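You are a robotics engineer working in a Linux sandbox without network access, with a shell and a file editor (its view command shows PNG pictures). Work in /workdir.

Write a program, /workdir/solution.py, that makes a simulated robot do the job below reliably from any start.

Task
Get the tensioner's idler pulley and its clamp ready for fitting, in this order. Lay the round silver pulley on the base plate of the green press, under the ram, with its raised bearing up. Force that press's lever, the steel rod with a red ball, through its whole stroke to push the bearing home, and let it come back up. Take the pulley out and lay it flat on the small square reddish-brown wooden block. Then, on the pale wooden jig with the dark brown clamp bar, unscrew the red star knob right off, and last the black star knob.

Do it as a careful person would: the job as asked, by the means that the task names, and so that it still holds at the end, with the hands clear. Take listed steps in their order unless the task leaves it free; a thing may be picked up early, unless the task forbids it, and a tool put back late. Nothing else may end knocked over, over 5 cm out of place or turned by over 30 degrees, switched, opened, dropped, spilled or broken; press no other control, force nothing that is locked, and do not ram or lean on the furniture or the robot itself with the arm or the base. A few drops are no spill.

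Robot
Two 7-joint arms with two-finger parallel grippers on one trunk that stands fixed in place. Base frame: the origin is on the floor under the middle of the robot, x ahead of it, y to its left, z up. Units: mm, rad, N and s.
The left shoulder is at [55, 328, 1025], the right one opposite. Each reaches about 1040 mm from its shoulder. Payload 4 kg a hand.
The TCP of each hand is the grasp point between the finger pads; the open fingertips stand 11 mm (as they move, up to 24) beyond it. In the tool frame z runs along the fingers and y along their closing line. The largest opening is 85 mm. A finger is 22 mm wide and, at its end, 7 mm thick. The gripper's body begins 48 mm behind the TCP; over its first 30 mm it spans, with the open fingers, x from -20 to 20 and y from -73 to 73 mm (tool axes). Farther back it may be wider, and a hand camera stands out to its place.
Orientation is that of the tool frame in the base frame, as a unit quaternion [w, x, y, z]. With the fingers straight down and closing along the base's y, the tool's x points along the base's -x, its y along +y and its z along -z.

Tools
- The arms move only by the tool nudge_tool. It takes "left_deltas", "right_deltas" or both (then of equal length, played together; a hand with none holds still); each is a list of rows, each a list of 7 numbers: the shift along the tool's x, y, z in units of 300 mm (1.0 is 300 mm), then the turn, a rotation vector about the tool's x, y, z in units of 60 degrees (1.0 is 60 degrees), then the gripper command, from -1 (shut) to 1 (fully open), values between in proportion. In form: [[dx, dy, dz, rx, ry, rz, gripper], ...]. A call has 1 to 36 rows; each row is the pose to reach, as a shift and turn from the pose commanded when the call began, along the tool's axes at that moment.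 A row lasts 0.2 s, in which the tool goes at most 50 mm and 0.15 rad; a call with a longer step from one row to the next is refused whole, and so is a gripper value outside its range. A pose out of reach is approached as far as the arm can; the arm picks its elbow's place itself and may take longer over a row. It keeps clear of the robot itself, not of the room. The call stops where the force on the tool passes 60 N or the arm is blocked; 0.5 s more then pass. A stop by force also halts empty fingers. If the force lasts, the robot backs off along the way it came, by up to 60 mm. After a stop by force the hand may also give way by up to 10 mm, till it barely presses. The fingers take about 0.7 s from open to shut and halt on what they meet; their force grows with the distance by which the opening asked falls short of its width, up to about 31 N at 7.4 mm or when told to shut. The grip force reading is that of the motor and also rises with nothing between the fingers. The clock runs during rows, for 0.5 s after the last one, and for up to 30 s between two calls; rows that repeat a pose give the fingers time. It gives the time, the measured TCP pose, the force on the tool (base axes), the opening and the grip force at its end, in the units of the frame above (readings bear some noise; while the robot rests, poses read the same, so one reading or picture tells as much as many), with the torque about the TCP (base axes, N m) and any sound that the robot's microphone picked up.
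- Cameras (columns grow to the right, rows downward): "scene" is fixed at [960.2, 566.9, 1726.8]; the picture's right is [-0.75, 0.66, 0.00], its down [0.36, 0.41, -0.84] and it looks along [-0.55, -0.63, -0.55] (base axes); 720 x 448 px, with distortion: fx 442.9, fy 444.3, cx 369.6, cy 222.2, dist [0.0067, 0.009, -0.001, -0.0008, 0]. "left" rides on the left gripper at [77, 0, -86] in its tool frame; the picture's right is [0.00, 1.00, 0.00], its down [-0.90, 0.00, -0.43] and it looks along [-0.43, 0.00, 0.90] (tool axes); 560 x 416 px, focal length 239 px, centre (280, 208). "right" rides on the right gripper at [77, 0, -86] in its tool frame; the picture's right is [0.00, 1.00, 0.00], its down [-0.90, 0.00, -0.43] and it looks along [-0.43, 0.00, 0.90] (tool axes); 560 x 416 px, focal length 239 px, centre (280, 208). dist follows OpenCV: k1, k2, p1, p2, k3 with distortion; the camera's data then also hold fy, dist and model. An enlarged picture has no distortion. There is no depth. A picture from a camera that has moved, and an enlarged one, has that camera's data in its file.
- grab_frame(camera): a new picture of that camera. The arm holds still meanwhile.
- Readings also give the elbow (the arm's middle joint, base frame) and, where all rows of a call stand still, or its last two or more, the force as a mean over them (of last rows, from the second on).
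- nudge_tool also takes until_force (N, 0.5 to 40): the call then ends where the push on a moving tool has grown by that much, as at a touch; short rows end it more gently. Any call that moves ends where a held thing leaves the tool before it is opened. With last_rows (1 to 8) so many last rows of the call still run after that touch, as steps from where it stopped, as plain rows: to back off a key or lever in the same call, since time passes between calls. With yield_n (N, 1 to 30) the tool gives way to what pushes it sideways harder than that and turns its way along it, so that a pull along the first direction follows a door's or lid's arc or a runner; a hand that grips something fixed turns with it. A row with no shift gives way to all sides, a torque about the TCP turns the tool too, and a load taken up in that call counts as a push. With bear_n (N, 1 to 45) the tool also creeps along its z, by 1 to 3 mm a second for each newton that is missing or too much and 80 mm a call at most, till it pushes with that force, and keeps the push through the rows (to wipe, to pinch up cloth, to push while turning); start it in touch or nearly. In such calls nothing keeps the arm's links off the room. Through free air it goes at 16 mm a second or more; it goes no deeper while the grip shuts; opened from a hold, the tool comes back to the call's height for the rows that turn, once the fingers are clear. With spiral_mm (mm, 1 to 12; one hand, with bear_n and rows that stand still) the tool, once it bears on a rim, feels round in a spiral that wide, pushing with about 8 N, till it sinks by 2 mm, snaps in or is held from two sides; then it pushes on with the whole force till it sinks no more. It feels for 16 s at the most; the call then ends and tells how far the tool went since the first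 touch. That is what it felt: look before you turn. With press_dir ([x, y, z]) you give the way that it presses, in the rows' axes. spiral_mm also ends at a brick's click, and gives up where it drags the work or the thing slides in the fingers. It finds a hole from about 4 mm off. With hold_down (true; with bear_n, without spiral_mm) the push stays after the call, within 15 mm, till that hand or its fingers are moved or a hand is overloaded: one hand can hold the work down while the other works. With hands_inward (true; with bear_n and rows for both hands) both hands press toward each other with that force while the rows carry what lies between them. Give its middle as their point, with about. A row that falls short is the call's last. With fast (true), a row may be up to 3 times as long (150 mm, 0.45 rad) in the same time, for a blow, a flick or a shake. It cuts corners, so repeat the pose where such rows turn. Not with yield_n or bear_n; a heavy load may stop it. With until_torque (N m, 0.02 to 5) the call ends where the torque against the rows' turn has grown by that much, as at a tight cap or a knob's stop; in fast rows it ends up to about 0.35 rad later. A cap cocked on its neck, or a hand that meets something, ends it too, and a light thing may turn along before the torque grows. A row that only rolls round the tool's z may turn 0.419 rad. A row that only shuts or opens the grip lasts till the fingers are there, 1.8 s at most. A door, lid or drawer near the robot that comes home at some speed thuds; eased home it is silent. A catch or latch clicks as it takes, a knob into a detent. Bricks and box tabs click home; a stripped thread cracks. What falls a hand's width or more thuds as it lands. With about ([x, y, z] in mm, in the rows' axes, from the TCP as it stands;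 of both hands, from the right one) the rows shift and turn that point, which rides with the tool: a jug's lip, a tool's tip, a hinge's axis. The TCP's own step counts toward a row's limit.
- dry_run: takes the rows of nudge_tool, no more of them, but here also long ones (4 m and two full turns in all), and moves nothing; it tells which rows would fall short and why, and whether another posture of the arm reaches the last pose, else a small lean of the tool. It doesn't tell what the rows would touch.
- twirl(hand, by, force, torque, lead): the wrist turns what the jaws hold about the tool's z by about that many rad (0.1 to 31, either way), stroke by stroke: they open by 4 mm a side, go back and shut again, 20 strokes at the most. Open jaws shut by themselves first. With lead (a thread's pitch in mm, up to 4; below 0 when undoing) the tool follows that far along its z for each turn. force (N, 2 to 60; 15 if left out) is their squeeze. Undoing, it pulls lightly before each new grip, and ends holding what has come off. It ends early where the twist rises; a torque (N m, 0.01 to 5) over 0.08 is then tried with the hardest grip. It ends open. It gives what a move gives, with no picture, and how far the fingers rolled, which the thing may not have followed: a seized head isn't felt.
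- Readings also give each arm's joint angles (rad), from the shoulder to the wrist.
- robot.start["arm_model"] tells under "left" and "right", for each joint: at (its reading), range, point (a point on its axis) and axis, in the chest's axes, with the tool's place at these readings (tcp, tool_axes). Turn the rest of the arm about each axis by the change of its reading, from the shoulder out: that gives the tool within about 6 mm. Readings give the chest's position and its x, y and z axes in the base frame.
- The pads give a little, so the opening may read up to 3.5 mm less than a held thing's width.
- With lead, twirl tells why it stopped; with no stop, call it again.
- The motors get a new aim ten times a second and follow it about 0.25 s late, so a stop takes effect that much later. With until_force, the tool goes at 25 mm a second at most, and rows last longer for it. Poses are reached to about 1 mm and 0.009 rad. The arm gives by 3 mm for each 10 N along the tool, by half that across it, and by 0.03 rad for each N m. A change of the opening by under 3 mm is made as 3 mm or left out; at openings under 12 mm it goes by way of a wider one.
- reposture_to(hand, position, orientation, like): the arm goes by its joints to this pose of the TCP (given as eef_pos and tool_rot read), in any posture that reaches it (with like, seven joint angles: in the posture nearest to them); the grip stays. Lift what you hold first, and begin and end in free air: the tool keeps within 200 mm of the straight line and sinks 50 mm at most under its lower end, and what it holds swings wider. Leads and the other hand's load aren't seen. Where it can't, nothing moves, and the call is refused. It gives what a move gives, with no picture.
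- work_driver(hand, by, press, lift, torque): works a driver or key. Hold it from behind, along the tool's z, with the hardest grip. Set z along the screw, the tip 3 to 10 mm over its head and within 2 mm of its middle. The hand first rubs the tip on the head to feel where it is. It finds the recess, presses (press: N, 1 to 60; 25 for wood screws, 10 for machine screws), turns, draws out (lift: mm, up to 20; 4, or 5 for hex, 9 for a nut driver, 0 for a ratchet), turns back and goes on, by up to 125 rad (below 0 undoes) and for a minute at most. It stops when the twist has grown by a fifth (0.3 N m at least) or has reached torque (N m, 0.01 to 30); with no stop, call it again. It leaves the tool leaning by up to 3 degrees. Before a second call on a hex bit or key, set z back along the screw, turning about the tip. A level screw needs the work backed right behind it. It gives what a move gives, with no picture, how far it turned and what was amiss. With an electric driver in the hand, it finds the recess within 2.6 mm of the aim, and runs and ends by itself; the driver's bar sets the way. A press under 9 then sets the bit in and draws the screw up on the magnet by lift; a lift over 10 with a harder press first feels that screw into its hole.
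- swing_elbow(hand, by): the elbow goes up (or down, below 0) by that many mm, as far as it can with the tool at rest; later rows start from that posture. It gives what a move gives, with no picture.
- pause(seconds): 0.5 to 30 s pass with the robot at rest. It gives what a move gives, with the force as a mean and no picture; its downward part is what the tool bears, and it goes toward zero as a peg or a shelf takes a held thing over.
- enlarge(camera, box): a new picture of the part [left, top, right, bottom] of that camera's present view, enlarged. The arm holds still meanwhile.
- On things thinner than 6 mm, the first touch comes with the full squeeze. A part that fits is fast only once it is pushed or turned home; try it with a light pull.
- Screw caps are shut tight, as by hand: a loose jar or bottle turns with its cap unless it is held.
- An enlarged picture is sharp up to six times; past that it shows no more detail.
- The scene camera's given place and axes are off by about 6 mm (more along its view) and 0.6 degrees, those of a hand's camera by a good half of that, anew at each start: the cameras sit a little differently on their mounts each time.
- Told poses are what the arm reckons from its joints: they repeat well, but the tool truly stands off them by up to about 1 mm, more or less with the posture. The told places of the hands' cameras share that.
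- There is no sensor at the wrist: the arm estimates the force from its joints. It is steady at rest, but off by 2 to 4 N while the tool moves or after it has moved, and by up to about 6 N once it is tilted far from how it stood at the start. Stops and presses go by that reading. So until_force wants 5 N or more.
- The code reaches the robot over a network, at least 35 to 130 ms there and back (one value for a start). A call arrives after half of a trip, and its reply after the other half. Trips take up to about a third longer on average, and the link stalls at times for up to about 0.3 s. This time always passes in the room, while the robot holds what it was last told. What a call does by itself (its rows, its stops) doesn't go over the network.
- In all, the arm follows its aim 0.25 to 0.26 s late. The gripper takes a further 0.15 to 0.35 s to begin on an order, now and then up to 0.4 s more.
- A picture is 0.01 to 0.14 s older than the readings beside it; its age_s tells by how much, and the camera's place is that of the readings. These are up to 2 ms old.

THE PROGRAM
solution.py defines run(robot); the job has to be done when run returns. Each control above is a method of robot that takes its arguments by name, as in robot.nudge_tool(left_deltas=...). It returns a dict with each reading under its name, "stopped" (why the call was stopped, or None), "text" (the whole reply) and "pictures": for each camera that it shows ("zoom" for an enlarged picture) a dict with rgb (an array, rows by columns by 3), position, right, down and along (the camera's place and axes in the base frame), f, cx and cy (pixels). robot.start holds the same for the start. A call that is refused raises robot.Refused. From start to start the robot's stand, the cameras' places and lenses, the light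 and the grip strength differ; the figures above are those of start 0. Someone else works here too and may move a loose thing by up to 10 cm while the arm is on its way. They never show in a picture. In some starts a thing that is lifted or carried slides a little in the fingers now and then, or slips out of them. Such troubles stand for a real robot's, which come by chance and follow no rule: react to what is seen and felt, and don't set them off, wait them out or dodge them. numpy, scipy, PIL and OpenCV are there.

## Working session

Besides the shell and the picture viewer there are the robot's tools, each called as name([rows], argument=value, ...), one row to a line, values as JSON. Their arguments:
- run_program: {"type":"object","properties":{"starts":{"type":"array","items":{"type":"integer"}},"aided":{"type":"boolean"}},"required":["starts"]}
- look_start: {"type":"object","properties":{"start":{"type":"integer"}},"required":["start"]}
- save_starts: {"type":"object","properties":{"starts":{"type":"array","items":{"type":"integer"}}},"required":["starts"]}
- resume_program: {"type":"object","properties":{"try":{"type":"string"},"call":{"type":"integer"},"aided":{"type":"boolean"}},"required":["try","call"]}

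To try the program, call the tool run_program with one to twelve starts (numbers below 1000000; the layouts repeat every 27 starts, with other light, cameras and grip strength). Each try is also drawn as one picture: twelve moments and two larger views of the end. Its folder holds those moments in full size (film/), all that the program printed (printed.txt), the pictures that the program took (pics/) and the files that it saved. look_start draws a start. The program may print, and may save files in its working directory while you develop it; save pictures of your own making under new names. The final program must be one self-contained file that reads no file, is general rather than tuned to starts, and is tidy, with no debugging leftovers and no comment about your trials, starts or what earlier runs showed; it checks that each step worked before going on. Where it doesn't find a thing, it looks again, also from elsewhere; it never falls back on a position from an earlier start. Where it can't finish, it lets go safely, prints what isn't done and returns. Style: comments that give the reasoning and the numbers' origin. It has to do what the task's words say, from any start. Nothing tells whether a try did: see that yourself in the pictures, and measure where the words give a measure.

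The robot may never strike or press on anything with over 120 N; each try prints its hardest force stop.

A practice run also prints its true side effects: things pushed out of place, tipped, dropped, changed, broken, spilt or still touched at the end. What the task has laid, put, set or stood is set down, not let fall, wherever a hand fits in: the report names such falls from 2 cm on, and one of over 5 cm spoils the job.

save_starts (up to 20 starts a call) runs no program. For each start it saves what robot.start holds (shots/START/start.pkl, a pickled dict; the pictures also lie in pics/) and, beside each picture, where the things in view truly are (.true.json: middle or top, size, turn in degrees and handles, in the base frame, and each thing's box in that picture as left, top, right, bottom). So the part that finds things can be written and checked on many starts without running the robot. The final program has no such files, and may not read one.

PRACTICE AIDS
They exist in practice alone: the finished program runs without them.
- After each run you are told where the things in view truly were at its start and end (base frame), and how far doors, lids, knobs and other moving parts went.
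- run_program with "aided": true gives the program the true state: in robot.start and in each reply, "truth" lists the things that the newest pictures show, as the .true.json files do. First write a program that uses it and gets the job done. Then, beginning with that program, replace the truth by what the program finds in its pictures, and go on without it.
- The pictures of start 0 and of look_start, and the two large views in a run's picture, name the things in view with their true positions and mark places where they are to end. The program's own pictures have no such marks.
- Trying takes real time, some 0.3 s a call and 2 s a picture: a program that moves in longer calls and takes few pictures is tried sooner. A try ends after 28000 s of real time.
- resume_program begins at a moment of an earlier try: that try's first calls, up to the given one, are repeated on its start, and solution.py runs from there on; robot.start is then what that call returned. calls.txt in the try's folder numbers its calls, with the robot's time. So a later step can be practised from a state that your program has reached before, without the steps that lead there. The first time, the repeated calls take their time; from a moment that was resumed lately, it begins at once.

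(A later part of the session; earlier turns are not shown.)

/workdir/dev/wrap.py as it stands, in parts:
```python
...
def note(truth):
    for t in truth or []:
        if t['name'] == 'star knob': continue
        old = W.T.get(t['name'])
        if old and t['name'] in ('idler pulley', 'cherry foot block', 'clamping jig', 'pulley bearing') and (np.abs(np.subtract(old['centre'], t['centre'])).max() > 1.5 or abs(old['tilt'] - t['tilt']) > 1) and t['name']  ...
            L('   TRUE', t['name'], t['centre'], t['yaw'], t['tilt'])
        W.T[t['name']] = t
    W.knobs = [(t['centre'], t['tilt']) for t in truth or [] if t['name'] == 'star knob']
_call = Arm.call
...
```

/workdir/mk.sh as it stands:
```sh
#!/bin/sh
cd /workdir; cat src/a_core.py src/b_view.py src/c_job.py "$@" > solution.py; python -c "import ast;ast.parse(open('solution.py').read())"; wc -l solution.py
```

run_program(starts=[17,1,24,0], aided=true)

```text
start 17: the program ran to its end; ended at 15 s after 3 calls; force stops 0; side effects: none; picture: runs/015_start17/film.png
truly, at the start (base frame, mm): idler pulley middle [570.0, -25.0, 911.0], turned 0.0 degrees; arbor press anvil top [730.0, -10.0, 940.0], turned 180.0 degrees; arbor press lever middle [680.0, -79.0, 1191.0], turned to -0.0 degrees (shut 0.0, open 115.0); cherry foot block middle [590.0, 110.0, 912.0], turned 0.0 degrees; clamping jig middle [420.0, 210.0, 920.0], turned 90.0 degrees; vise handle middle [390.0, -256.0, 950.0], turned to 0.0 degrees (shut 0.0, open 4080.0); star knob middle [420.0, 256.0, 941.0], turned 90.0 degrees; steel flat bar middle [350.0, 410.0, 904.0], turned 0.0 degrees; vise jaw middle [390.0, -161.0, 963.0], slid to 0.0 (shut 0.0, open 68.0); jig clamp bar middle [420.0, 210.0,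 923.0], turned 90.0 degrees; star knob middle [420.0, 166.0, 941.0], turned 90.0 degrees; mill file middle [450.0, 490.0, 911.0], turned 0.0 degrees; pulley bearing middle [570.0, -25.0, 926.0], slid to 0.0 (shut 0.0, open 10.0)
truly, at the end (base frame, mm): idler pulley middle [570.0, -25.0, 911.0], turned 0.0 degrees; arbor press anvil top [730.0, -10.0, 940.0], turned 180.0 degrees; arbor press lever middle [680.0, -79.0, 1191.0], turned to -0.0 degrees (shut 0.0, open 115.0); cherry foot block middle [590.0, 110.0, 912.0], turned 0.0 degrees; clamping jig middle [420.0, 210.0, 920.0], turned 90.0 degrees; vise handle middle [390.0, -256.0, 950.0], turned to 0.0 degrees (shut 0.0, open 4080.0); vise jaw middle [390.0, -161.0, 963.0], slid to 0.0 (shut 0.0, open 68.0); mill file middle [450.0, 490.0, 911.0], turned 0.0 degrees; star knob middle [420.0, 256.0, 941.0], turned 90.0 degrees; steel flat bar middle [350.0, 410.0, 904.0], turned 0.0 degrees; jig clamp bar middle [420.0, 210.0, 923.0], turned 90.0 degrees; star knob middle [420.0, 166.0, 941.0], turned 90.0 degrees; pulley bearing middle [570.0, -25.0, 926.0], slid to 0.0 (shut 0.0, open 10.0)
truly, parts that move: arbor press lever turns from 0 (shut) to 115 (open) degrees: -0 at the start, -0 to -0 on the way, -0 at the end; vise handle turns from 0 (shut) to 4080 (open) degrees: 0 at the start, 0 to 0 on the way, 0 at the end; vise jaw slides from 0 (shut) to 68 (open) mm: 0 at the start, 0 to 0 on the way, 0 at the end; pulley bearing slides from 0 (shut) to 10 (open) mm: 0 at the start, 0 to 0 on the way, 0 at the end
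   ~~~~^^^^^^^
  File "solution.py", line 1213, in run
    step()
    ~~~~^^
  File "solution.py", line 914, in survey
    if not (self.find(self.look(arm), "press") or self.find(scene, "press")):
                      ~~~~~~~~~^^^^^
  File "solution.py", line 1249, in look
    r = job.robot.grab_frame(camera=arm.name); note(r.get('truth')); W.n += 1
                                               ~~~~^^^^^^^^^^^^^^^^
  File "solution.py", line 1234, in note
    if old and t['name'] in ('idler pulley', 'cherry foot block', 'clamping jig', 'pulley bearing') and (np.abs(np.subtract(old['centre'], t['centre'])).max() > 1.5 or abs(old['tilt'] - t['tilt']) > 1) and t['name'] != 'pulley bearing':
                                                                                                                                                                            ~~~^^^^^^^^
KeyError: 'tilt'

start 1: the program ran to its end; ended at 15 s after 3 calls; force stops 0; side effects: none; picture: runs/015_start1/film.png
truly, at the start (base frame, mm): idler pulley middle [520.0, -175.0, 911.0], turned 0.0 degrees; arbor press anvil top [680.0, -160.0, 940.0], turned 180.0 degrees; arbor press lever middle [630.0, -229.0, 1191.0], turned to -0.0 degrees (shut 0.0, open 115.0); cherry foot block middle [540.0, -40.0, 912.0], turned 0.0 degrees; clamping jig middle [370.0, 60.0, 920.0], turned 90.0 degrees; vise jaw middle [340.0, -311.0, 963.0], slid to 0.0 (shut 0.0, open 68.0); vise handle middle [340.0, -406.0, 950.0], turned to 0.0 degrees (shut 0.0, open 4080.0); mill file middle [400.0, 340.0, 911.0], turned 0.0 degrees; steel flat bar middle [300.0, 260.0, 904.0], turned 0.0 degrees; star knob middle [370.0, 106.0, 941.0], turned 90.0 degrees; pulley bearing middle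 [520.0, -175.0, 926.0], slid to 0.0 (shut 0.0, open 10.0); jig clamp bar middle [370.0, 60.0, 923.0], turned 90.0 degrees; arbor press ram middle [680.0, -160.0, 1117.0], slid to -0.0 (shut 0.0, open 40.0); star knob middle [370.0, 16.0, 941.0], turned 90.0 degrees
truly, at the end (base frame, mm): idler pulley middle [520.0, -175.0, 911.0], turned 0.0 degrees; arbor press anvil top [680.0, -160.0, 940.0], turned 180.0 degrees; arbor press lever middle [630.0, -229.0, 1191.0], turned to -0.0 degrees (shut 0.0, open 115.0); cherry foot block middle [540.0, -40.0, 912.0], turned 0.0 degrees; clamping jig middle [370.0, 60.0, 920.0], turned 90.0 degrees; vise jaw middle [340.0, -311.0, 963.0], slid to 0.0 (shut 0.0, open 68.0); vise handle middle [340.0, -406.0, 950.0], turned to 0.0 degrees (shut 0.0, open 4080.0); mill file middle [400.0, 340.0, 911.0], turned 0.0 degrees; pulley bearing middle [520.0, -175.0, 926.0], slid to 0.0 (shut 0.0, open 10.0); arbor press ram middle [680.0, -160.0, 1117.0], slid to -0.0 (shut 0.0, open 40.0); steel flat bar middle [300.0, 260.0, 904.0], turned 0.0 degrees; star knob middle [370.0, 16.0, 941.0], turned 90.0 degrees; star knob middle [370.0, 106.0, 941.0], turned 90.0 degrees; jig clamp bar middle [370.0, 60.0, 923.0], turned 90.0 degrees
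truly, parts that move: arbor press lever turns from 0 (shut) to 115 (open) degrees: -0 at the start, -0 to -0 on the way, -0 at the end; vise jaw slides from 0 (shut) to 68 (open) mm: 0 at the start, 0 to 0 on the way, 0 at the end; vise handle turns from 0 (shut) to 4080 (open) degrees: 0 at the start, 0 to 0 on the way, 0 at the end; pulley bearing slides from 0 (shut) to 10 (open) mm: 0 at the start, 0 to 0 on the way, 0 at the end; arbor press ram slides from 0 (shut) to 40 (open) mm: -0 at the start, -0 to -0 on the way, -0 at the end
   ~~~~^^^^^^^
  File "solution.py", line 1213, in run
    step()
    ~~~~^^
  File "solution.py", line 914, in survey
    if not (self.find(self.look(arm), "press") or self.find(scene, "press")):
                      ~~~~~~~~~^^^^^
  File "solution.py", line 1249, in look
    r = job.robot.grab_frame(camera=arm.name); note(r.get('truth')); W.n += 1
                                               ~~~~^^^^^^^^^^^^^^^^
  File "solution.py", line 1234, in note
    if old and t['name'] in ('idler pulley', 'cherry foot block', 'clamping jig', 'pulley bearing') and (np.abs(np.subtract(old['centre'], t['centre'])).max() > 1.5 or abs(old['tilt'] - t['tilt']) > 1) and t['name'] != 'pulley bearing':
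                                                                                                                                                                            ~~~^^^^^^^^
KeyError: 'tilt'

start 24: the program ran to its end; ended at 14 s after 3 calls; force stops 0; side effects: none; picture: runs/015_start24/film.png
truly, at the start (base frame, mm): idler pulley middle [620.0, -75.0, 911.0], turned 0.0 degrees; arbor press anvil top [780.0, -60.0, 940.0], turned 180.0 degrees; arbor press lever middle [730.0, -129.0, 1191.0], turned to -0.0 degrees (shut 0.0, open 115.0); cherry foot block middle [640.0, 60.0, 912.0], turned 0.0 degrees; clamping jig middle [470.0, 160.0, 920.0], turned 90.0 degrees; vise handle middle [440.0, -306.0, 950.0], turned to 0.0 degrees (shut 0.0, open 4080.0); vise jaw middle [440.0, -211.0, 963.0], slid to 0.0 (shut 0.0, open 68.0); steel flat bar middle [400.0, 360.0, 904.0], turned 0.0 degrees; star knob middle [470.0, 206.0, 941.0], turned 90.0 degrees; mill file middle [500.0, 440.0, 911.0], turned 0.0 degrees; jig clamp bar middle [470.0, 160.0, 923.0], turned 90.0 degrees; star knob middle [470.0, 116.0, 941.0], turned 90.0 degrees; pulley bearing middle [620.0, -75.0, 926.0], slid to 0.0 (shut 0.0, open 10.0)
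truly, at the end (base frame, mm): idler pulley middle [620.0, -75.0, 911.0], turned 0.0 degrees; arbor press anvil top [780.0, -60.0, 940.0], turned 180.0 degrees; arbor press lever middle [730.0, -129.0, 1191.0], turned to -0.0 degrees (shut 0.0, open 115.0); cherry foot block middle [640.0, 60.0, 912.0], turned 0.0 degrees; clamping jig middle [470.0, 160.0, 920.0], turned 90.0 degrees; vise handle middle [440.0, -306.0, 950.0], turned to 0.0 degrees (shut 0.0, open 4080.0); vise jaw middle [440.0, -211.0, 963.0], slid to 0.0 (shut 0.0, open 68.0); mill file middle [500.0, 440.0, 911.0], turned 0.0 degrees; steel flat bar middle [400.0, 360.0, 904.0], turned 0.0 degrees; star knob middle [470.0, 206.0, 941.0], turned 90.0 degrees; jig clamp bar middle [470.0, 160.0, 923.0], turned 90.0 degrees; star knob middle [470.0, 116.0, 941.0], turned 90.0 degrees; pulley bearing middle [620.0, -75.0, 926.0], slid to 0.0 (shut 0.0, open 10.0)
truly, parts that move: arbor press lever turns from 0 (shut) to 115 (open) degrees: -0 at the start, -0 to -0 on the way, -0 at the end; vise handle turns from 0 (shut) to 4080 (open) degrees: 0 at the start, 0 to 0 on the way, 0 at the end; vise jaw slides from 0 (shut) to 68 (open) mm: 0 at the start, 0 to 0 on the way, 0 at the end; pulley bearing slides from 0 (shut) to 10 (open) mm: 0 at the start, 0 to 0 on the way, 0 at the end
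   ~~~~^^^^^^^
  File "solution.py", line 1213, in run
    step()
    ~~~~^^
  File "solution.py", line 914, in survey
    if not (self.find(self.look(arm), "press") or self.find(scene, "press")):
                      ~~~~~~~~~^^^^^
  File "solution.py", line 1249, in look
    r = job.robot.grab_frame(camera=arm.name); note(r.get('truth')); W.n += 1
                                               ~~~~^^^^^^^^^^^^^^^^
  File "solution.py", line 1234, in note
    if old and t['name'] in ('idler pulley', 'cherry foot block', 'clamping jig', 'pulley bearing') and (np.abs(np.subtract(old['centre'], t['centre'])).max() > 1.5 or abs(old['tilt'] - t['tilt']) > 1) and t['name'] != 'pulley bearing':
                                                                                                                                                                            ~~~^^^^^^^^
KeyError: 'tilt'

start 0: the program ran to its end; ended at 15 s after 3 calls; force stops 0; side effects: none; picture: runs/015_start0/film.png
truly, at the start (base frame, mm): idler pulley middle [570.0, -75.0, 911.0], turned 0.0 degrees; arbor press anvil top [730.0, -60.0, 940.0], turned 180.0 degrees; arbor press lever middle [680.0, -129.0, 1191.0], turned to -0.0 degrees (shut 0.0, open 115.0); cherry foot block middle [590.0, 60.0, 912.0], turned 0.0 degrees; clamping jig middle [420.0, 160.0, 920.0], turned 90.0 degrees; vise handle middle [390.0, -306.0, 950.0], turned to 0.0 degrees (shut 0.0, open 4080.0); vise jaw middle [390.0, -211.0, 963.0], slid to 0.0 (shut 0.0, open 68.0); steel flat bar middle [350.0, 360.0, 904.0], turned 0.0 degrees; star knob middle [420.0, 206.0, 941.0], turned 90.0 degrees; mill file middle [450.0, 440.0, 911.0], turned 0.0 degrees; jig clamp bar middle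 [420.0, 160.0, 923.0], turned 90.0 degrees; star knob middle [420.0, 116.0, 941.0], turned 90.0 degrees; pulley bearing middle [570.0, -75.0, 926.0], slid to 0.0 (shut 0.0, open 10.0)
truly, at the end (base frame, mm): idler pulley middle [570.0, -75.0, 911.0], turned 0.0 degrees; arbor press anvil top [730.0, -60.0, 940.0], turned 180.0 degrees; arbor press lever middle [680.0, -129.0, 1191.0], turned to -0.0 degrees (shut 0.0, open 115.0); cherry foot block middle [590.0, 60.0, 912.0], turned 0.0 degrees; clamping jig middle [420.0, 160.0, 920.0], turned 90.0 degrees; vise handle middle [390.0, -306.0, 950.0], turned to 0.0 degrees (shut 0.0, open 4080.0); vise jaw middle [390.0, -211.0, 963.0], slid to 0.0 (shut 0.0, open 68.0); mill file middle [450.0, 440.0, 911.0], turned 0.0 degrees; steel flat bar middle [350.0, 360.0, 904.0], turned 0.0 degrees; star knob middle [420.0, 206.0, 941.0], turned 90.0 degrees; jig clamp bar middle [420.0, 160.0, 923.0], turned 90.0 degrees; pulley bearing middle [570.0, -75.0, 926.0], slid to 0.0 (shut 0.0, open 10.0); star knob middle [420.0, 116.0, 941.0], turned 90.0 degrees
truly, parts that move: arbor press lever turns from 0 (shut) to 115 (open) degrees: -0 at the start, -0 to -0 on the way, -0 at the end; vise handle turns from 0 (shut) to 4080 (open) degrees: 0 at the start, 0 to 0 on the way, 0 at the end; vise jaw slides from 0 (shut) to 68 (open) mm: 0 at the start, 0 to 0 on the way, 0 at the end; pulley bearing slides from 0 (shut) to 10 (open) mm: 0 at the start, 0 to 0 on the way, 0 at the end
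   ~~~~^^^^^^^
  File "solution.py", line 1213, in run
    step()
    ~~~~^^
  File "solution.py", line 914, in survey
    if not (self.find(self.look(arm), "press") or self.find(scene, "press")):
                      ~~~~~~~~~^^^^^
  File "solution.py", line 1249, in look
    r = job.robot.grab_frame(camera=arm.name); note(r.get('truth')); W.n += 1
                                               ~~~~^^^^^^^^^^^^^^^^
  File "solution.py", line 1234, in note
    if old and t['name'] in ('idler pulley', 'cherry foot block', 'clamping jig', 'pulley bearing') and (np.abs(np.subtract(old['centre'], t['centre'])).max() > 1.5 or abs(old['tilt'] - t['tilt']) > 1) and t['name'] != 'pulley bearing':
                                                                                                                                                                            ~~~^^^^^^^^
KeyError: 'tilt'
```

```bash
cd /workdir && sed -i "s/abs(old\['tilt'\] - t\['tilt'\])/abs(old.get('tilt', 0) - t.get('tilt', 0))/; s/t\['yaw'\], t\['tilt'\])/t['yaw'], t.get('tilt'))/; s/(t\['centre'\], t\['tilt'\])/(t['centre'], t.get('tilt'))/; s/\[-900:\]/[-500:]/" dev/wrap.py && ./mk.sh dev/wrap.py; cat runs/015_start1/log.txt
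```

```text
1282 solution.py
14 l survey>park>reposture 0 [ 480  430 1160] F [ 3 -4  3] g85 q [-0.9  0.3 -0.   1.5 -0.9  1.6  2. ] 
```

run_program(starts=[1], aided=true)

```text
start 1: the program ran to its end; ended at 740 s after 191 calls; force stops 0; side effects: none; picture: runs/016_start1/film.png
truly, at the start (base frame, mm): idler pulley middle [520.0, -175.0, 911.0], turned 0.0 degrees; arbor press anvil top [680.0, -160.0, 940.0], turned 180.0 degrees; arbor press lever middle [630.0, -229.0, 1191.0], turned to -0.0 degrees (shut 0.0, open 115.0); cherry foot block middle [540.0, -40.0, 912.0], turned 0.0 degrees; clamping jig middle [370.0, 60.0, 920.0], turned 90.0 degrees; vise jaw middle [340.0, -311.0, 963.0], slid to 0.0 (shut 0.0, open 68.0); vise handle middle [340.0, -406.0, 950.0], turned to 0.0 degrees (shut 0.0, open 4080.0); mill file middle [400.0, 340.0, 911.0], turned 0.0 degrees; steel flat bar middle [300.0, 260.0, 904.0], turned 0.0 degrees; star knob middle [370.0, 106.0, 941.0], turned 90.0 degrees; pulley bearing middle [520.0, -175.0, 926.0], slid to 0.0 (shut 0.0, open 10.0); jig clamp bar middle [370.0, 60.0, 923.0], turned 90.0 degrees; arbor press ram middle [680.0, -160.0, 1117.0], slid to -0.0 (shut 0.0, open 40.0); star knob middle [370.0, 16.0, 941.0], turned 90.0 degrees
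truly, at the end (base frame, mm): idler pulley middle [541.0, -40.0, 936.0], turned -12.0 degrees; arbor press anvil top [680.0, -160.0, 940.0], turned 180.0 degrees; arbor press lever middle [630.0, -229.0, 1191.0], turned to -0.0 degrees (shut 0.0, open 115.0); cherry foot block middle [540.0, -40.0, 912.0], turned 0.0 degrees; clamping jig middle [372.0, 59.0, 920.0], turned 89.0 degrees; vise handle middle [340.0, -406.0, 950.0], turned to 0.0 degrees (shut 0.0, open 4080.0); vise jaw middle [340.0, -311.0, 963.0], slid to 0.0 (shut 0.0, open 68.0); mill file middle [400.0, 340.0, 911.0], turned 0.0 degrees; arbor press ram middle [680.0, -160.0, 1117.0], slid to 0.0 (shut 0.0, open 40.0); steel flat bar middle [300.0, 260.0, 904.0], turned 0.0 degrees
truly, parts that move: arbor press lever turns from 0 (shut) to 115 (open) degrees: -0 at the start, -0 to 109.3 on the way, -0 at the end; vise jaw slides from 0 (shut) to 68 (open) mm: 0 at the start, 0 to 0 on the way, 0 at the end; vise handle turns from 0 (shut) to 4080 (open) degrees: 0 at the start, 0 to 0 on the way, 0 at the end; pulley bearing slides from 0 (shut) to 10 (open) mm: 0 at the start, 0 to 10 on the way, 10 at the end; arbor press ram slides from 0 (shut) to 40 (open) mm: -0 at the start, -0 to 38.1 on the way, 0 at the end; island bench top left drawer slides from 0 (shut) to 370 (open) mm: 0 at the start, 0 to 0 on the way, 0 at the end; copper rivet slides from 0 (shut) to 5 (open) mm: 0 at the start, 0 to 0 on the way, 0 at the end; rivet press ram slides from 0 (shut) to 32 (open) mm: -0 at the start, -0 to -0 on the way, -0 at the end
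Done.
```

```bash
cd /workdir; grep -v "twirl_off>\(grip\|roll\)" runs/016_start1/log.txt | cut -c1-150 | sed 's/  */ /g' | awk '!/pull_lever/ || NR%3==0'
```

```text
14 l survey>park>reposture 0 [ 480 430 1160] F [ 2 -4 3] g85 q [-0.9 0.3 -0. 1.5 -0.9 1.6 2. ] 
 look 1 left mount q 0.99 
 outline q 0.94
 find press err [0.5 3.3 0. ] yaw -1 tilt [0. 0.] 
18 l survey>go>follow 9 [ 474 186 1099] F [ 1 -1 2] g85 q [-0.4 0.4 -0.2 1.7 -0.8 1.4 2. ] 
 look 2 left mount q 0.99 
 outline q 0.98
 find press err [2. 0.7 0. ] yaw -1 tilt [0. 0.] 
 outline q 0.75
 find vise err [2.5 0.6 0. ] yaw -2 tilt [0. 0.] 
 outline q 0.96
 find block err [1.6 0.7 0. ] yaw 1 tilt [0. 0.] 
 outline q 0.87
 find jig err [1.5 1.4 0. ] yaw 0 tilt [0. 0.] 
 find pulley err [1.5 2. 0. ] yaw 0 tilt [0. 0.] 
22 l survey>go>follow 10 [659 -29 999] F [ 1 -2 3] g85 q [-0.1 0.9 -0.4 1.4 -1.2 0.9 2.1] 
 look 3 left mount q 0.99 
 fit [ 680.3 -159.3 900. ] 0.2 q 0.93
 plan az -60 dip 30 -> [-0.1 44. 40. ] az -80
25 l take_pulley>go>follow 9 [ 485 -112 959] F [ 4 -4 4] g85 q [ 0.6 0.5 -0.1 2.1 -2.5 0.6 2.9] 
 look 4 left mount q 0.99 
 find pulley err [ 0.5 -0. 0. ] yaw 0 tilt [0. 0.] 
27 l hop>take_pulley>follow 6 [ 508 -154 923] F [ 2 -2 4] g85 q [ 0.8 0.7 0.2 2. -2.5 0.7 2.7] 
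29 l hop>take_pulley>feel 7 [ 520 -176 918] F [ 3 -2 4] g85 q [ 0.8 0.7 0.2 1.9 -2.5 0.6 2.7] 
31 l hop>take_pulley>grip 1 [ 520 -175 918] F [ 3 -3 4] g77 q [ 0.8 0.7 0.2 1.9 -2.5 0.6 2.7] 
32 l press_bearing>hop>follow 2 [ 521 -174 928] F [ 2 -4 1] g76 q [ 0.8 0.7 0.1 1.9 -2.5 0.6 2.7] 
36 l hop>go>follow 17 [ 680 -116 968] F [ 0 -4 2] g76 q [ 0.3 0.9 0. 1.2 -1.3 1. 1.9] 
38 l hop>lower>feel 6 [ 680 -116 958] F [ 2 -4 4] g76 q [ 0.3 0.9 0. 1.2 -1.3 0.9 1.9] ['stopped in row 6 (left hand): the force on the tool c
39 l press_bearing>hop>grip 1 [ 681 -116 959] F [ 1 -3 4] g85 q [ 0.3 0.9 0. 1.2 -1.3 0.9 1.9] 
41 l press_bearing>hop>follow 8 [668 -47 999] F [ 1 -5 2] g85 q [ 0.2 0.8 0. 1.3 -1.3 1. 1.9] 
 TRUE idler pulley [681.0, -116.0, 951.0] -18.0 0
 look 5 left mount q 0.99 
 find pulley err [-0. 0.1 0. ] yaw 0 tilt [0. 0.] 
 plan az -80 dip 20 -> [ 0. 0. 40.] az -80
42 l take_pulley>go>follow 2 [669 -47 997] F [ 1 -3 3] g85 q [ 0.1 0.9 -0.1 1.4 -1.5 1.1 2.2] 
 look 6 left mount q 0.99 
 find pulley err [0.2 0.3 0. ] yaw 0 tilt [0. 0.] 
44 l hop>take_pulley>follow 6 [676 -91 962] F [ 1 -1 5] g85 q [ 0.2 1. -0.1 1.3 -1.5 1. 2.2] 
46 l hop>take_pulley>feel 7 [ 681 -116 957] F [ 1 -1 4] g85 q [ 0.2 1. -0.1 1.3 -1.5 1. 2.2] 
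48 l hop>take_pulley>grip 1 [ 681 -116 957] F [ 1 -1 4] g74 q [ 0.2 1. -0.1 1.3 -1.5 1. 2.2] 
49 l press_bearing>hop>follow 2 [ 681 -116 966] F [ 2 -3 -1] g74 q [ 0.2 1. -0.1 1.3 -1.5 1. 2.2] 
50 l hop>go>follow 5 [ 680 -160 966] F [ 3 -2 1] g74 q [ 0.3 1. -0.1 1.2 -1.5 0.9 2.1] 
52 l hop>lower>feel 6 [ 681 -159 957] F [ 3 -2 3] g74 q [ 0.3 1. -0.1 1.2 -1.5 0.9 2.1] ['stopped in row 6 (left hand): the force on the tool c
53 l press_bearing>hop>grip 1 [ 681 -159 957] F [ 3 -2 4] g85 q [ 0.3 1. -0.1 1.2 -1.5 0.9 2.1] 
56 l press_bearing>hop>follow 8 [668 -90 997] F [ 1 -4 3] g85 q [ 0.2 0.9 -0.1 1.4 -1.5 1. 2.1] 
 TRUE idler pulley [680.0, -158.0, 951.0] -13.0 0
 look 7 left mount q 0.99 
 find pulley err [0.9 0.3 0. ] yaw 0 tilt [0. 0.] 
60 l park>go>follow 19 [ 480 431 1159] F [ 4 -4 3] g85 q [-0.6 0.3 0.3 1.6 -1. 1.7 2.1] 
62 l press_bearing>park>reposture 0 [ 480 430 1160] F [ 3 -4 2] g85 q [-0.8 0.3 0. 1.5 -0.9 1.7 2. ] 
76 r work_lever>park>reposture 0 [ 480 -430 1160] F [ 0 -2 -1] g85 q [-0.9 0.3 -0. 1.5 -0.9 1.6 2. ] 
79 r work_lever>go>follow 11 [ 551 -267 1313] F [ 0 -2 -3] g85 q [-1.1 -0.5 -0.8 2.2 -2.5 0.5 1.9] 
 look 8 right mount q 0.83 
81 r press_bearing>work_lever>follow 9 [ 630 -267 1313] F [ 0 -2 -1] g85 q [-1.5 -0.4 -1.3 2. -2.6 0.5 1.9] 
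83 r press_bearing>work_lever>grip 1 [ 631 -267 1313] F [ 0 -3 -2] g33 q [-1.5 -0.4 -1.3 2. -2.6 0.5 1.9] 
 look 9 left mount q 0.99 
 find pulley err [1.1 3.6 0. ] yaw 0 tilt [0. 0.] 
94 r work_lever>pull_lever>swing 6 [ 631 28 1170] F [ 2 -5 11] g33 q [-1.5 -1.5 -1.1 1.8 -1.9 0.5 1.7] 
99 r work_lever>pull_lever>swing 6 [ 631 44 1083] F [ 5 -1 12] g33 q [-1.6 -1.8 -1.1 1.8 -2. 0.5 1.9] 
103 r work_lever>pull_lever>swing 3 [ 631 43 1078] F [12 3 37] g33 q [-1.6 -1.8 -1.1 1.8 -2. 0.5 1.9] 
113 r press_bearing>work_lever>grip 1 [ 631 -262 1315] F [-1 -2 -1] g85 q [-1.7 -0.7 -1.1 2. -2.3 0.8 1.3] 
115 r press_bearing>work_lever>follow 7 [ 550 -267 1313] F [ 1 -1 -3] g85 q [-1.5 -0.7 -0.8 2.2 -2.1 0.8 1.3] 
 look 10 right mount q 0.83 
118 r park>go>follow 11 [ 480 -431 1160] F [ 0 -2 -1] g85 q [-1.4 0.4 -0.8 1.5 -0.7 1.4 1.8] 
121 r work_lever>park>reposture 0 [ 480 -430 1160] F [-2 -2 -2] g85 q [-0.8 0.3 -0. 1.5 -0.9 1.7 2. ] 
126 l press_bearing>go>follow 19 [668 -89 997] F [ 2 -2 4] g85 q [ 0. 0.9 -0.4 1.3 -1.3 0.8 2.1] 
 look 11 left mount q 0.99 
 find pulley err [0.9 0.3 0. ] yaw 0 tilt [0. 0.] 
129 l lay_on_block>go>follow 7 [542 50 990] F [ 1 -2 3] g85 q [-0.2 0.7 -0.3 1.7 -1.1 1.1 2.2] 
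 look 12 left mount q 0.99 
 outline q 0.96
 find block err [0.5 0.8 0. ] yaw 0 tilt [0. 0.] 
 plan az -80 dip 20 -> [-139.8 120.1 25. ] az -80
132 l take_pulley>go>follow 7 [669 -88 996] F [ 1 -2 3] g85 q [ 0. 0.9 -0.4 1.3 -1.3 0.8 2.1] 
 look 13 left mount q 0.99 
 find pulley err [1.1 0.6 0. ] yaw 0 tilt [0. 0.] 
134 l hop>take_pulley>follow 6 [ 676 -133 962] F [ 1 -3 5] g85 q [ 0.1 1. -0.4 1.3 -1.3 0.8 2.1] 
136 l hop>take_pulley>feel 7 [ 681 -158 956] F [ 2 -2 3] g85 q [ 0.2 1. -0.4 1.2 -1.3 0.8 2.1] 
138 l hop>take_pulley>grip 1 [ 681 -157 957] F [ 2 -2 3] g74 q [ 0.2 1. -0.4 1.2 -1.3 0.8 2.1] 
139 l lay_on_block>hop>follow 2 [ 682 -158 966] F [ 1 -3 1] g74 q [ 0.2 1. -0.4 1.2 -1.3 0.8 2.1] 
143 l hop>go>follow 17 [541 -38 952] F [ 2 -3 2] g74 q [-0.1 0.8 -0.5 1.9 -1.6 0.8 2.6] 
145 l hop>lower>feel 7 [541 -39 942] F [ 2 -4 4] g74 q [-0.1 0.8 -0.5 1.9 -1.6 0.8 2.7] ['stopped in row 7 (left hand): the force on the tool cha
146 l lay_on_block>hop>grip 1 [541 -39 942] F [ 2 -4 4] g85 q [-0.1 0.8 -0.5 1.9 -1.6 0.8 2.7] 
149 l lay_on_block>hop>follow 8 [528 29 982] F [ 1 -4 3] g85 q [-0.3 0.7 -0.5 1.9 -1.4 0.9 2.5] 
 TRUE idler pulley [541.0, -40.0, 936.0] -12.0 0
 look 14 left mount q 0.99 
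 find pulley err [-0.2 0.5 0. ] yaw 0 tilt [0. 0.] 
152 l park>go>follow 15 [ 481 431 1159] F [ 3 -4 3] g85 q [-0.9 0.3 -0.1 1.5 -0.9 1.6 2. ] 
153 l lay_on_block>park>reposture 0 [ 480 430 1160] F [ 3 -3 4] g85 q [-0.8 0.3 -0. 1.5 -0.9 1.6 2. ] 
161 r _run_code>unscrew>reposture 0 [ 450 -243 1140] F [-1 -1 0] g85 q [ 0.2 0. -0.1 1.6 0.1 1.3 -0.3] 
164 l hold_jig>go>follow 13 [349 139 993] F [0 0 2] g0 q [-0.3 0.4 -0.4 1.9 -0.6 1.3 2.3] 
 look 15 left mount q 0.99 
 outline q 0.84
 find jig err [0.3 0.8 0. ] yaw 0 tilt [0. 0.] 
166 l unscrew>hold_jig>follow 4 [348 139 955] F [-1 -1 3] g0 q [-0.3 0.5 -0.4 1.9 -0.6 1.2 2.3] 
168 l hold_jig>lower>feel 7 [348 138 942] F [0 0 5] g0 q [-0.3 0.5 -0.4 1.9 -0.6 1.2 2.4] ['stopped in row 7 (left hand): the force on the tool ch
170 l _run_code>unscrew>hold_jig 6 [348 138 942] F [-1 1 20] g0 q [-0.3 0.5 -0.4 1.9 -0.6 1.2 2.4] 
171 r _run_code>unscrew>grip 1 [ 450 -244 1140] F [-1 -1 1] g85 q [ 0.2 0. -0.1 1.6 0.1 1.3 -0.3] 
174 r unscrew>go>follow 11 [370 16 998] F [ 0 1 -1] g85 q [ 0.6 0.4 -0.3 1.5 0.1 1.2 -1. ] 
 look 16 right mount q 0.85 [([370.0, 106.0, 941.0], 0), ([370.0, 16.0, 941.0], 0)]
 outline q 0.89
 find jig err [1.2 1. 0. ] yaw 1 tilt [0. 0.] 
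175 r _run_code>unscrew>follow 1 [371 16 980] F [-1 0 0] g56 q [ 0.6 0.5 -0.3 1.5 0.1 1.2 -1. ] 
177 r _run_code>unscrew>feel 7 [372 16 953] F [ 0 -1 1] g56 q [ 0.6 0.5 -0.3 1.6 0.2 1.1 -1. ] 
214 r _run_code>unscrew>twirl_off 0 [372 14 956] F [0 0 1] g53 q [ 0.4 0.5 -0.7 1.6 0.4 1.2 0.7] ['fingers rolled: -4.992']
219 r _run_code>unscrew>twirl_off 2 [372 15 955] F [0 0 0] g56 q [ 1.3 0.5 0.8 1.6 -0.4 1.2 -1. ] 
234 r _run_code>unscrew>twirl_off 0 [371 14 956] F [1 0 0] g54 q [ 0.2 0.8 -1.2 1.6 0.7 1.3 3.1] ['fingers rolled: -4.992']
241 r _run_code>unscrew>twirl_off 2 [372 16 955] F [-1 0 0] g56 q [ 0.8 0.5 -0. 1.6 0. 1.1 -0.8] 
269 r _run_code>unscrew>twirl_off 0 [370 15 955] F [-1 1 0] g54 q [ 0.5 0.5 -0.5 1.6 0.3 1.1 0.8] ['fingers rolled: -4.992']
274 r _run_code>unscrew>twirl_off 2 [371 16 956] F [0 1 0] g57 q [ 0.8 0.5 -0.1 1.6 0. 1.1 -1. ] 
301 r _run_code>unscrew>twirl_off 0 [369 16 957] F [0 0 0] g54 q [ 0.5 0.5 -0.6 1.6 0.3 1.2 0.6] ['fingers rolled: -4.992']
307 r _run_code>unscrew>twirl_off 2 [371 16 956] F [-1 -1 1] g57 q [ 1.1 0.5 0.5 1.6 -0.2 1.1 -1. ] 
335 r _run_code>unscrew>twirl_off 0 [368 14 957] F [ 0 1 -1] g54 q [ 0.5 0.5 -0.5 1.6 0.2 1.1 0.5] ['fingers rolled: -4.992']
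340 r _run_code>unscrew>twirl_off 2 [372 16 955] F [-2 0 0] g57 q [ 1.4 0.5 0.8 1.6 -0.4 1.2 -0.9] 
355 r _run_code>unscrew>twirl_off 0 [368 12 956] F [-1 2 0] g54 q [ 0.2 0.7 -1.2 1.6 0.7 1.3 3.1] ['fingers rolled: -4.992']
362 r _run_code>unscrew>twirl_off 2 [372 16 956] F [0 1 0] g57 q [ 0.9 0.5 0. 1.6 -0. 1.1 -0.9] 
390 r _run_code>unscrew>twirl_off 0 [368 14 958] F [-1 0 0] g53 q [ 0.5 0.5 -0.5 1.6 0.3 1.1 0.7] ['fingers rolled: -4.992']
394 r _run_code>unscrew>twirl_off 2 [371 16 955] F [-1 1 0] g56 q [ 0.8 0.4 -0.1 1.6 0. 1.1 -0.8] 
405 r _run_code>unscrew>twirl_off 0 [369 11 962] F [0 1 0] g36 q [ 0.1 0.8 -1.4 1.6 0.8 1.4 3. ] ['fingers rolled: -4.538', 'stopped: it has com
407 r unscrew>twirl_off>feel 4 [369 11 976] F [0 1 0] g36 q [ 0.1 0.9 -1.5 1.5 0.9 1.5 3. ] 
413 l _run_code>unscrew>follow 4 [348 139 977] F [-2 -1 0] g0 q [-0.3 0.4 -0.4 1.9 -0.6 1.2 2.3] 
414 l _run_code>unscrew>follow 2 [348 137 982] F [-2 0 0] g0 q [-0.3 0.4 -0.4 1.9 -0.6 1.3 2.3] 
416 r stand_knob>go>follow 8 [452 17 940] F [ 0 1 -1] g36 q [ 1. 0.6 0.5 1.4 -0.3 1.2 -0.4] 
418 r stand_knob>lower>feel 8 [451 17 924] F [0 1 1] g36 q [ 1. 0.6 0.4 1.4 -0.3 1.1 -0.4] ['stopped in row 8 (right hand): the force on the too
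420 r unscrew>stand_knob>grip 1 [451 17 924] F [0 1 0] g56 q [ 1. 0.6 0.4 1.4 -0.3 1.1 -0.4] 
421 r unscrew>stand_knob>follow 5 [452 17 996] F [-1 1 -1] g56 q [ 1. 0.6 0.5 1.3 -0.2 1.3 -0.4] 
 look 17 right mount q 0.85 [([370.0, 105.0, 941.0], 0), ([451.0, 15.0, 913.0], 0)]
 fit [451.6 16.1 900. ] -6.6 q 0.97
425 l park>go>follow 13 [ 481 429 1160] F [ 3 -3 2] g0 q [-0.9 0.3 -0.1 1.5 -0.9 1.6 2. ] 
426 l unscrew>park>reposture 0 [ 480 429 1160] F [ 4 -3 3] g0 q [-0.8 0.3 -0. 1.5 -0.9 1.6 2. ] 
431 r park>go>follow 16 [ 483 -430 1160] F [-2 -1 -1] g56 q [-0.3 0.4 0.8 1.5 -1.1 1.9 2.1] 
434 r unscrew>park>reposture 0 [ 481 -429 1160] F [-1 -1 -2] g56 q [-0.8 0.3 0. 1.5 -0.9 1.7 2. ] 
437 l _run_code>unscrew>reposture 0 [ 450 365 1140] F [ 0 0 -1] g0 q [-0.3 0.2 -0. 1.4 -0.2 1.6 1.8] 
441 r hold_jig>go>follow 17 [406 -20 988] F [ 1 2 -2] g0 q [-0.1 0.7 -0.4 1.6 -0.7 1.3 2.2] 
 look 18 right mount q 0.85 
 outline q 0.86
 find jig err [-0.5 1.3 0. ] yaw 1 tilt [0. 0.] 
442 r hold_jig>go>follow 1 [402 -21 991] F [ 0 1 -2] g0 q [-0.1 0.6 -0.4 1.7 -0.7 1.3 2.2] 
444 r unscrew>hold_jig>follow 3 [402 -21 953] F [ 0 2 -2] g0 q [-0.1 0.7 -0.4 1.7 -0.7 1.2 2.2] 
446 r hold_jig>lower>feel 7 [402 -21 940] F [ 1 1 -1] g0 q [-0.1 0.7 -0.4 1.7 -0.7 1.2 2.3] ['stopped in row 7 (right hand): the force on the too
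447 r _run_code>unscrew>hold_jig 6 [402 -21 940] F [ 0 -2 20] g0 q [-0.1 0.7 -0.4 1.7 -0.7 1.2 2.3] 
449 l _run_code>unscrew>grip 1 [ 449 365 1140] F [ 1 -1 1] g85 q [-0.3 0.2 -0. 1.4 -0.2 1.6 1.8] 
452 l unscrew>go>follow 10 [369 107 998] F [-1 0 1] g85 q [ 0.3 0.3 -0.4 1.8 0.1 1.2 0.8] 
 look 19 left mount q 0.99 [([370.0, 105.0, 941.0], 0), ([451.0, 15.0, 913.0], 0)]
 outline q 0.91
 find jig err [0.4 0.4 0. ] yaw -0 tilt [0. 0.] 
454 l unscrew>go>follow 1 [370 104 998] F [-1 0 -1] g56 q [ 0.3 0.3 -0.4 1.7 0.1 1.2 0.8] 
455 l _run_code>unscrew>follow 2 [370 105 978] F [ 0 -1 2] g56 q [ 0.3 0.3 -0.4 1.8 0.1 1.1 0.8] 
457 l _run_code>unscrew>feel 7 [369 104 954] F [ 1 -1 2] g56 q [ 0.4 0.3 -0.4 1.8 0.1 1. 0.7] 
495 l _run_code>unscrew>twirl_off 0 [368 104 957] F [ 0 -2 1] g53 q [ 1.2 0.3 0.7 1.9 -0.2 1. -0.8] ['fingers rolled: -4.992']
500 l _run_code>unscrew>twirl_off 2 [370 105 955] F [0 0 1] g56 q [ 0.2 0.3 -0.5 1.8 0.2 1. 0.7] 
530 l _run_code>unscrew>twirl_off 0 [368 103 957] F [-1 0 0] g54 q [ 1.3 0.3 0.8 1.9 -0.3 1.1 -0.6] ['fingers rolled: -4.992']
535 l _run_code>unscrew>twirl_off 2 [370 104 956] F [0 0 1] g57 q [ 0.4 0.3 -0.3 1.8 0.1 1. 0.7] 
564 l _run_code>unscrew>twirl_off 0 [369 105 956] F [-1 0 1] g54 q [ 1.2 0.3 0.8 1.9 -0.3 1.1 -0.8] ['fingers rolled: -4.992']
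569 l _run_code>unscrew>twirl_off 2 [370 104 955] F [-1 0 1] g56 q [ 0.2 0.3 -0.5 1.8 0.2 1. 0.7] 
596 l _run_code>unscrew>twirl_off 0 [369 104 957] F [1 0 1] g54 q [ 0.5 0.3 -0.1 1.8 0. 1. -1. ] ['fingers rolled: -4.992']
602 l _run_code>unscrew>twirl_off 2 [369 105 955] F [2 0 2] g57 q [-0.2 0.6 -1.2 1.8 0.6 1.2 0.6] 
630 l _run_code>unscrew>twirl_off 0 [370 104 956] F [-1 0 1] g54 q [ 0.2 0.3 -0.5 1.8 0.2 1. -0.8] ['fingers rolled: -4.992']
634 l _run_code>unscrew>twirl_off 2 [370 105 955] F [1 0 1] g57 q [-0. 0.4 -0.9 1.8 0.4 1.1 0.5] 
661 l _run_code>unscrew>twirl_off 0 [370 105 957] F [ 0 -1 2] g54 q [ 0.4 0.3 -0.3 1.8 0.1 1. -1. ] ['fingers rolled: -4.992']
666 l _run_code>unscrew>twirl_off 2 [370 104 955] F [1 0 2] g57 q [ 0.1 0.4 -0.7 1.8 0.3 1. 0.5] 
693 l _run_code>unscrew>twirl_off 0 [370 104 956] F [1 2 0] g54 q [ 0.4 0.3 -0.2 1.8 0.1 1. -1.1] ['fingers rolled: -4.992']
698 l _run_code>unscrew>twirl_off 2 [370 104 955] F [0 1 2] g57 q [-0.1 0.5 -1. 1.8 0.4 1.1 0.7] 
709 l _run_code>unscrew>twirl_off 0 [369 104 962] F [ 1 0 -1] g37 q [ 0.6 0.3 -0.1 1.8 0. 1. -2.7] ['fingers rolled: -3.84', 'stopped: it has c
710 l unscrew>twirl_off>feel 4 [369 104 976] F [ 0 0 -1] g37 q [ 0.6 0.3 -0.1 1.8 0. 1.1 -2.7] 
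716 r _run_code>unscrew>follow 4 [402 -21 970] F [ 1 1 -2] g0 q [-0.1 0.7 -0.4 1.7 -0.7 1.2 2.2] 
717 r _run_code>unscrew>follow 2 [402 -20 980] F [ 1 2 -2] g0 q [-0.1 0.7 -0.4 1.7 -0.7 1.2 2.2] 
720 l stand_knob>go>follow 9 [289 61 940] F [-1 1 3] g37 q [-0. 0.6 -1.3 1.9 0.6 1.1 0.3] 
722 l stand_knob>lower>feel 8 [289 62 923] F [1 1 3] g37 q [-0. 0.6 -1.3 2. 0.7 1.1 0.3] ['stopped in row 8 (left hand): the force on the tool
723 l unscrew>stand_knob>grip 1 [289 61 923] F [2 0 2] g56 q [-0. 0.6 -1.3 2. 0.7 1.1 0.3] 
725 l unscrew>stand_knob>follow 6 [289 61 996] F [ 0 0 -1] g56 q [-0.1 0.5 -1.4 1.8 0.5 1.3 0.4] 
 TRUE clamping jig [372.0, 59.0, 920.0] 89.0 0
 look 20 left mount q 0.99 [([290.0, 59.0, 913.0], 0), ([451.0, 15.0, 913.0], 0)]
 fit [288.9 59.1 900. ] 38.8 q 0.75
729 r park>go>follow 16 [ 481 -431 1161] F [ 0 -1 0] g0 q [-0.9 0.3 -0.1 1.5 -0.9 1.6 2. ] 
730 r unscrew>park>reposture 0 [ 480 -430 1160] F [-1 -1 -1] g0 q [-0.8 0.3 -0. 1.5 -0.9 1.6 2. ] 
733 l park>go>follow 15 [ 481 429 1160] F [ 3 -4 2] g56 q [-1.5 1.2 -2.1 1.5 0.5 1.3 0.7] 
740 l unscrew>park>reposture 0 [ 480 430 1160] F [ 2 -5 3] g56 q [-0.8 0.3 -0. 1.5 -0.9 1.6 2. ] 
```

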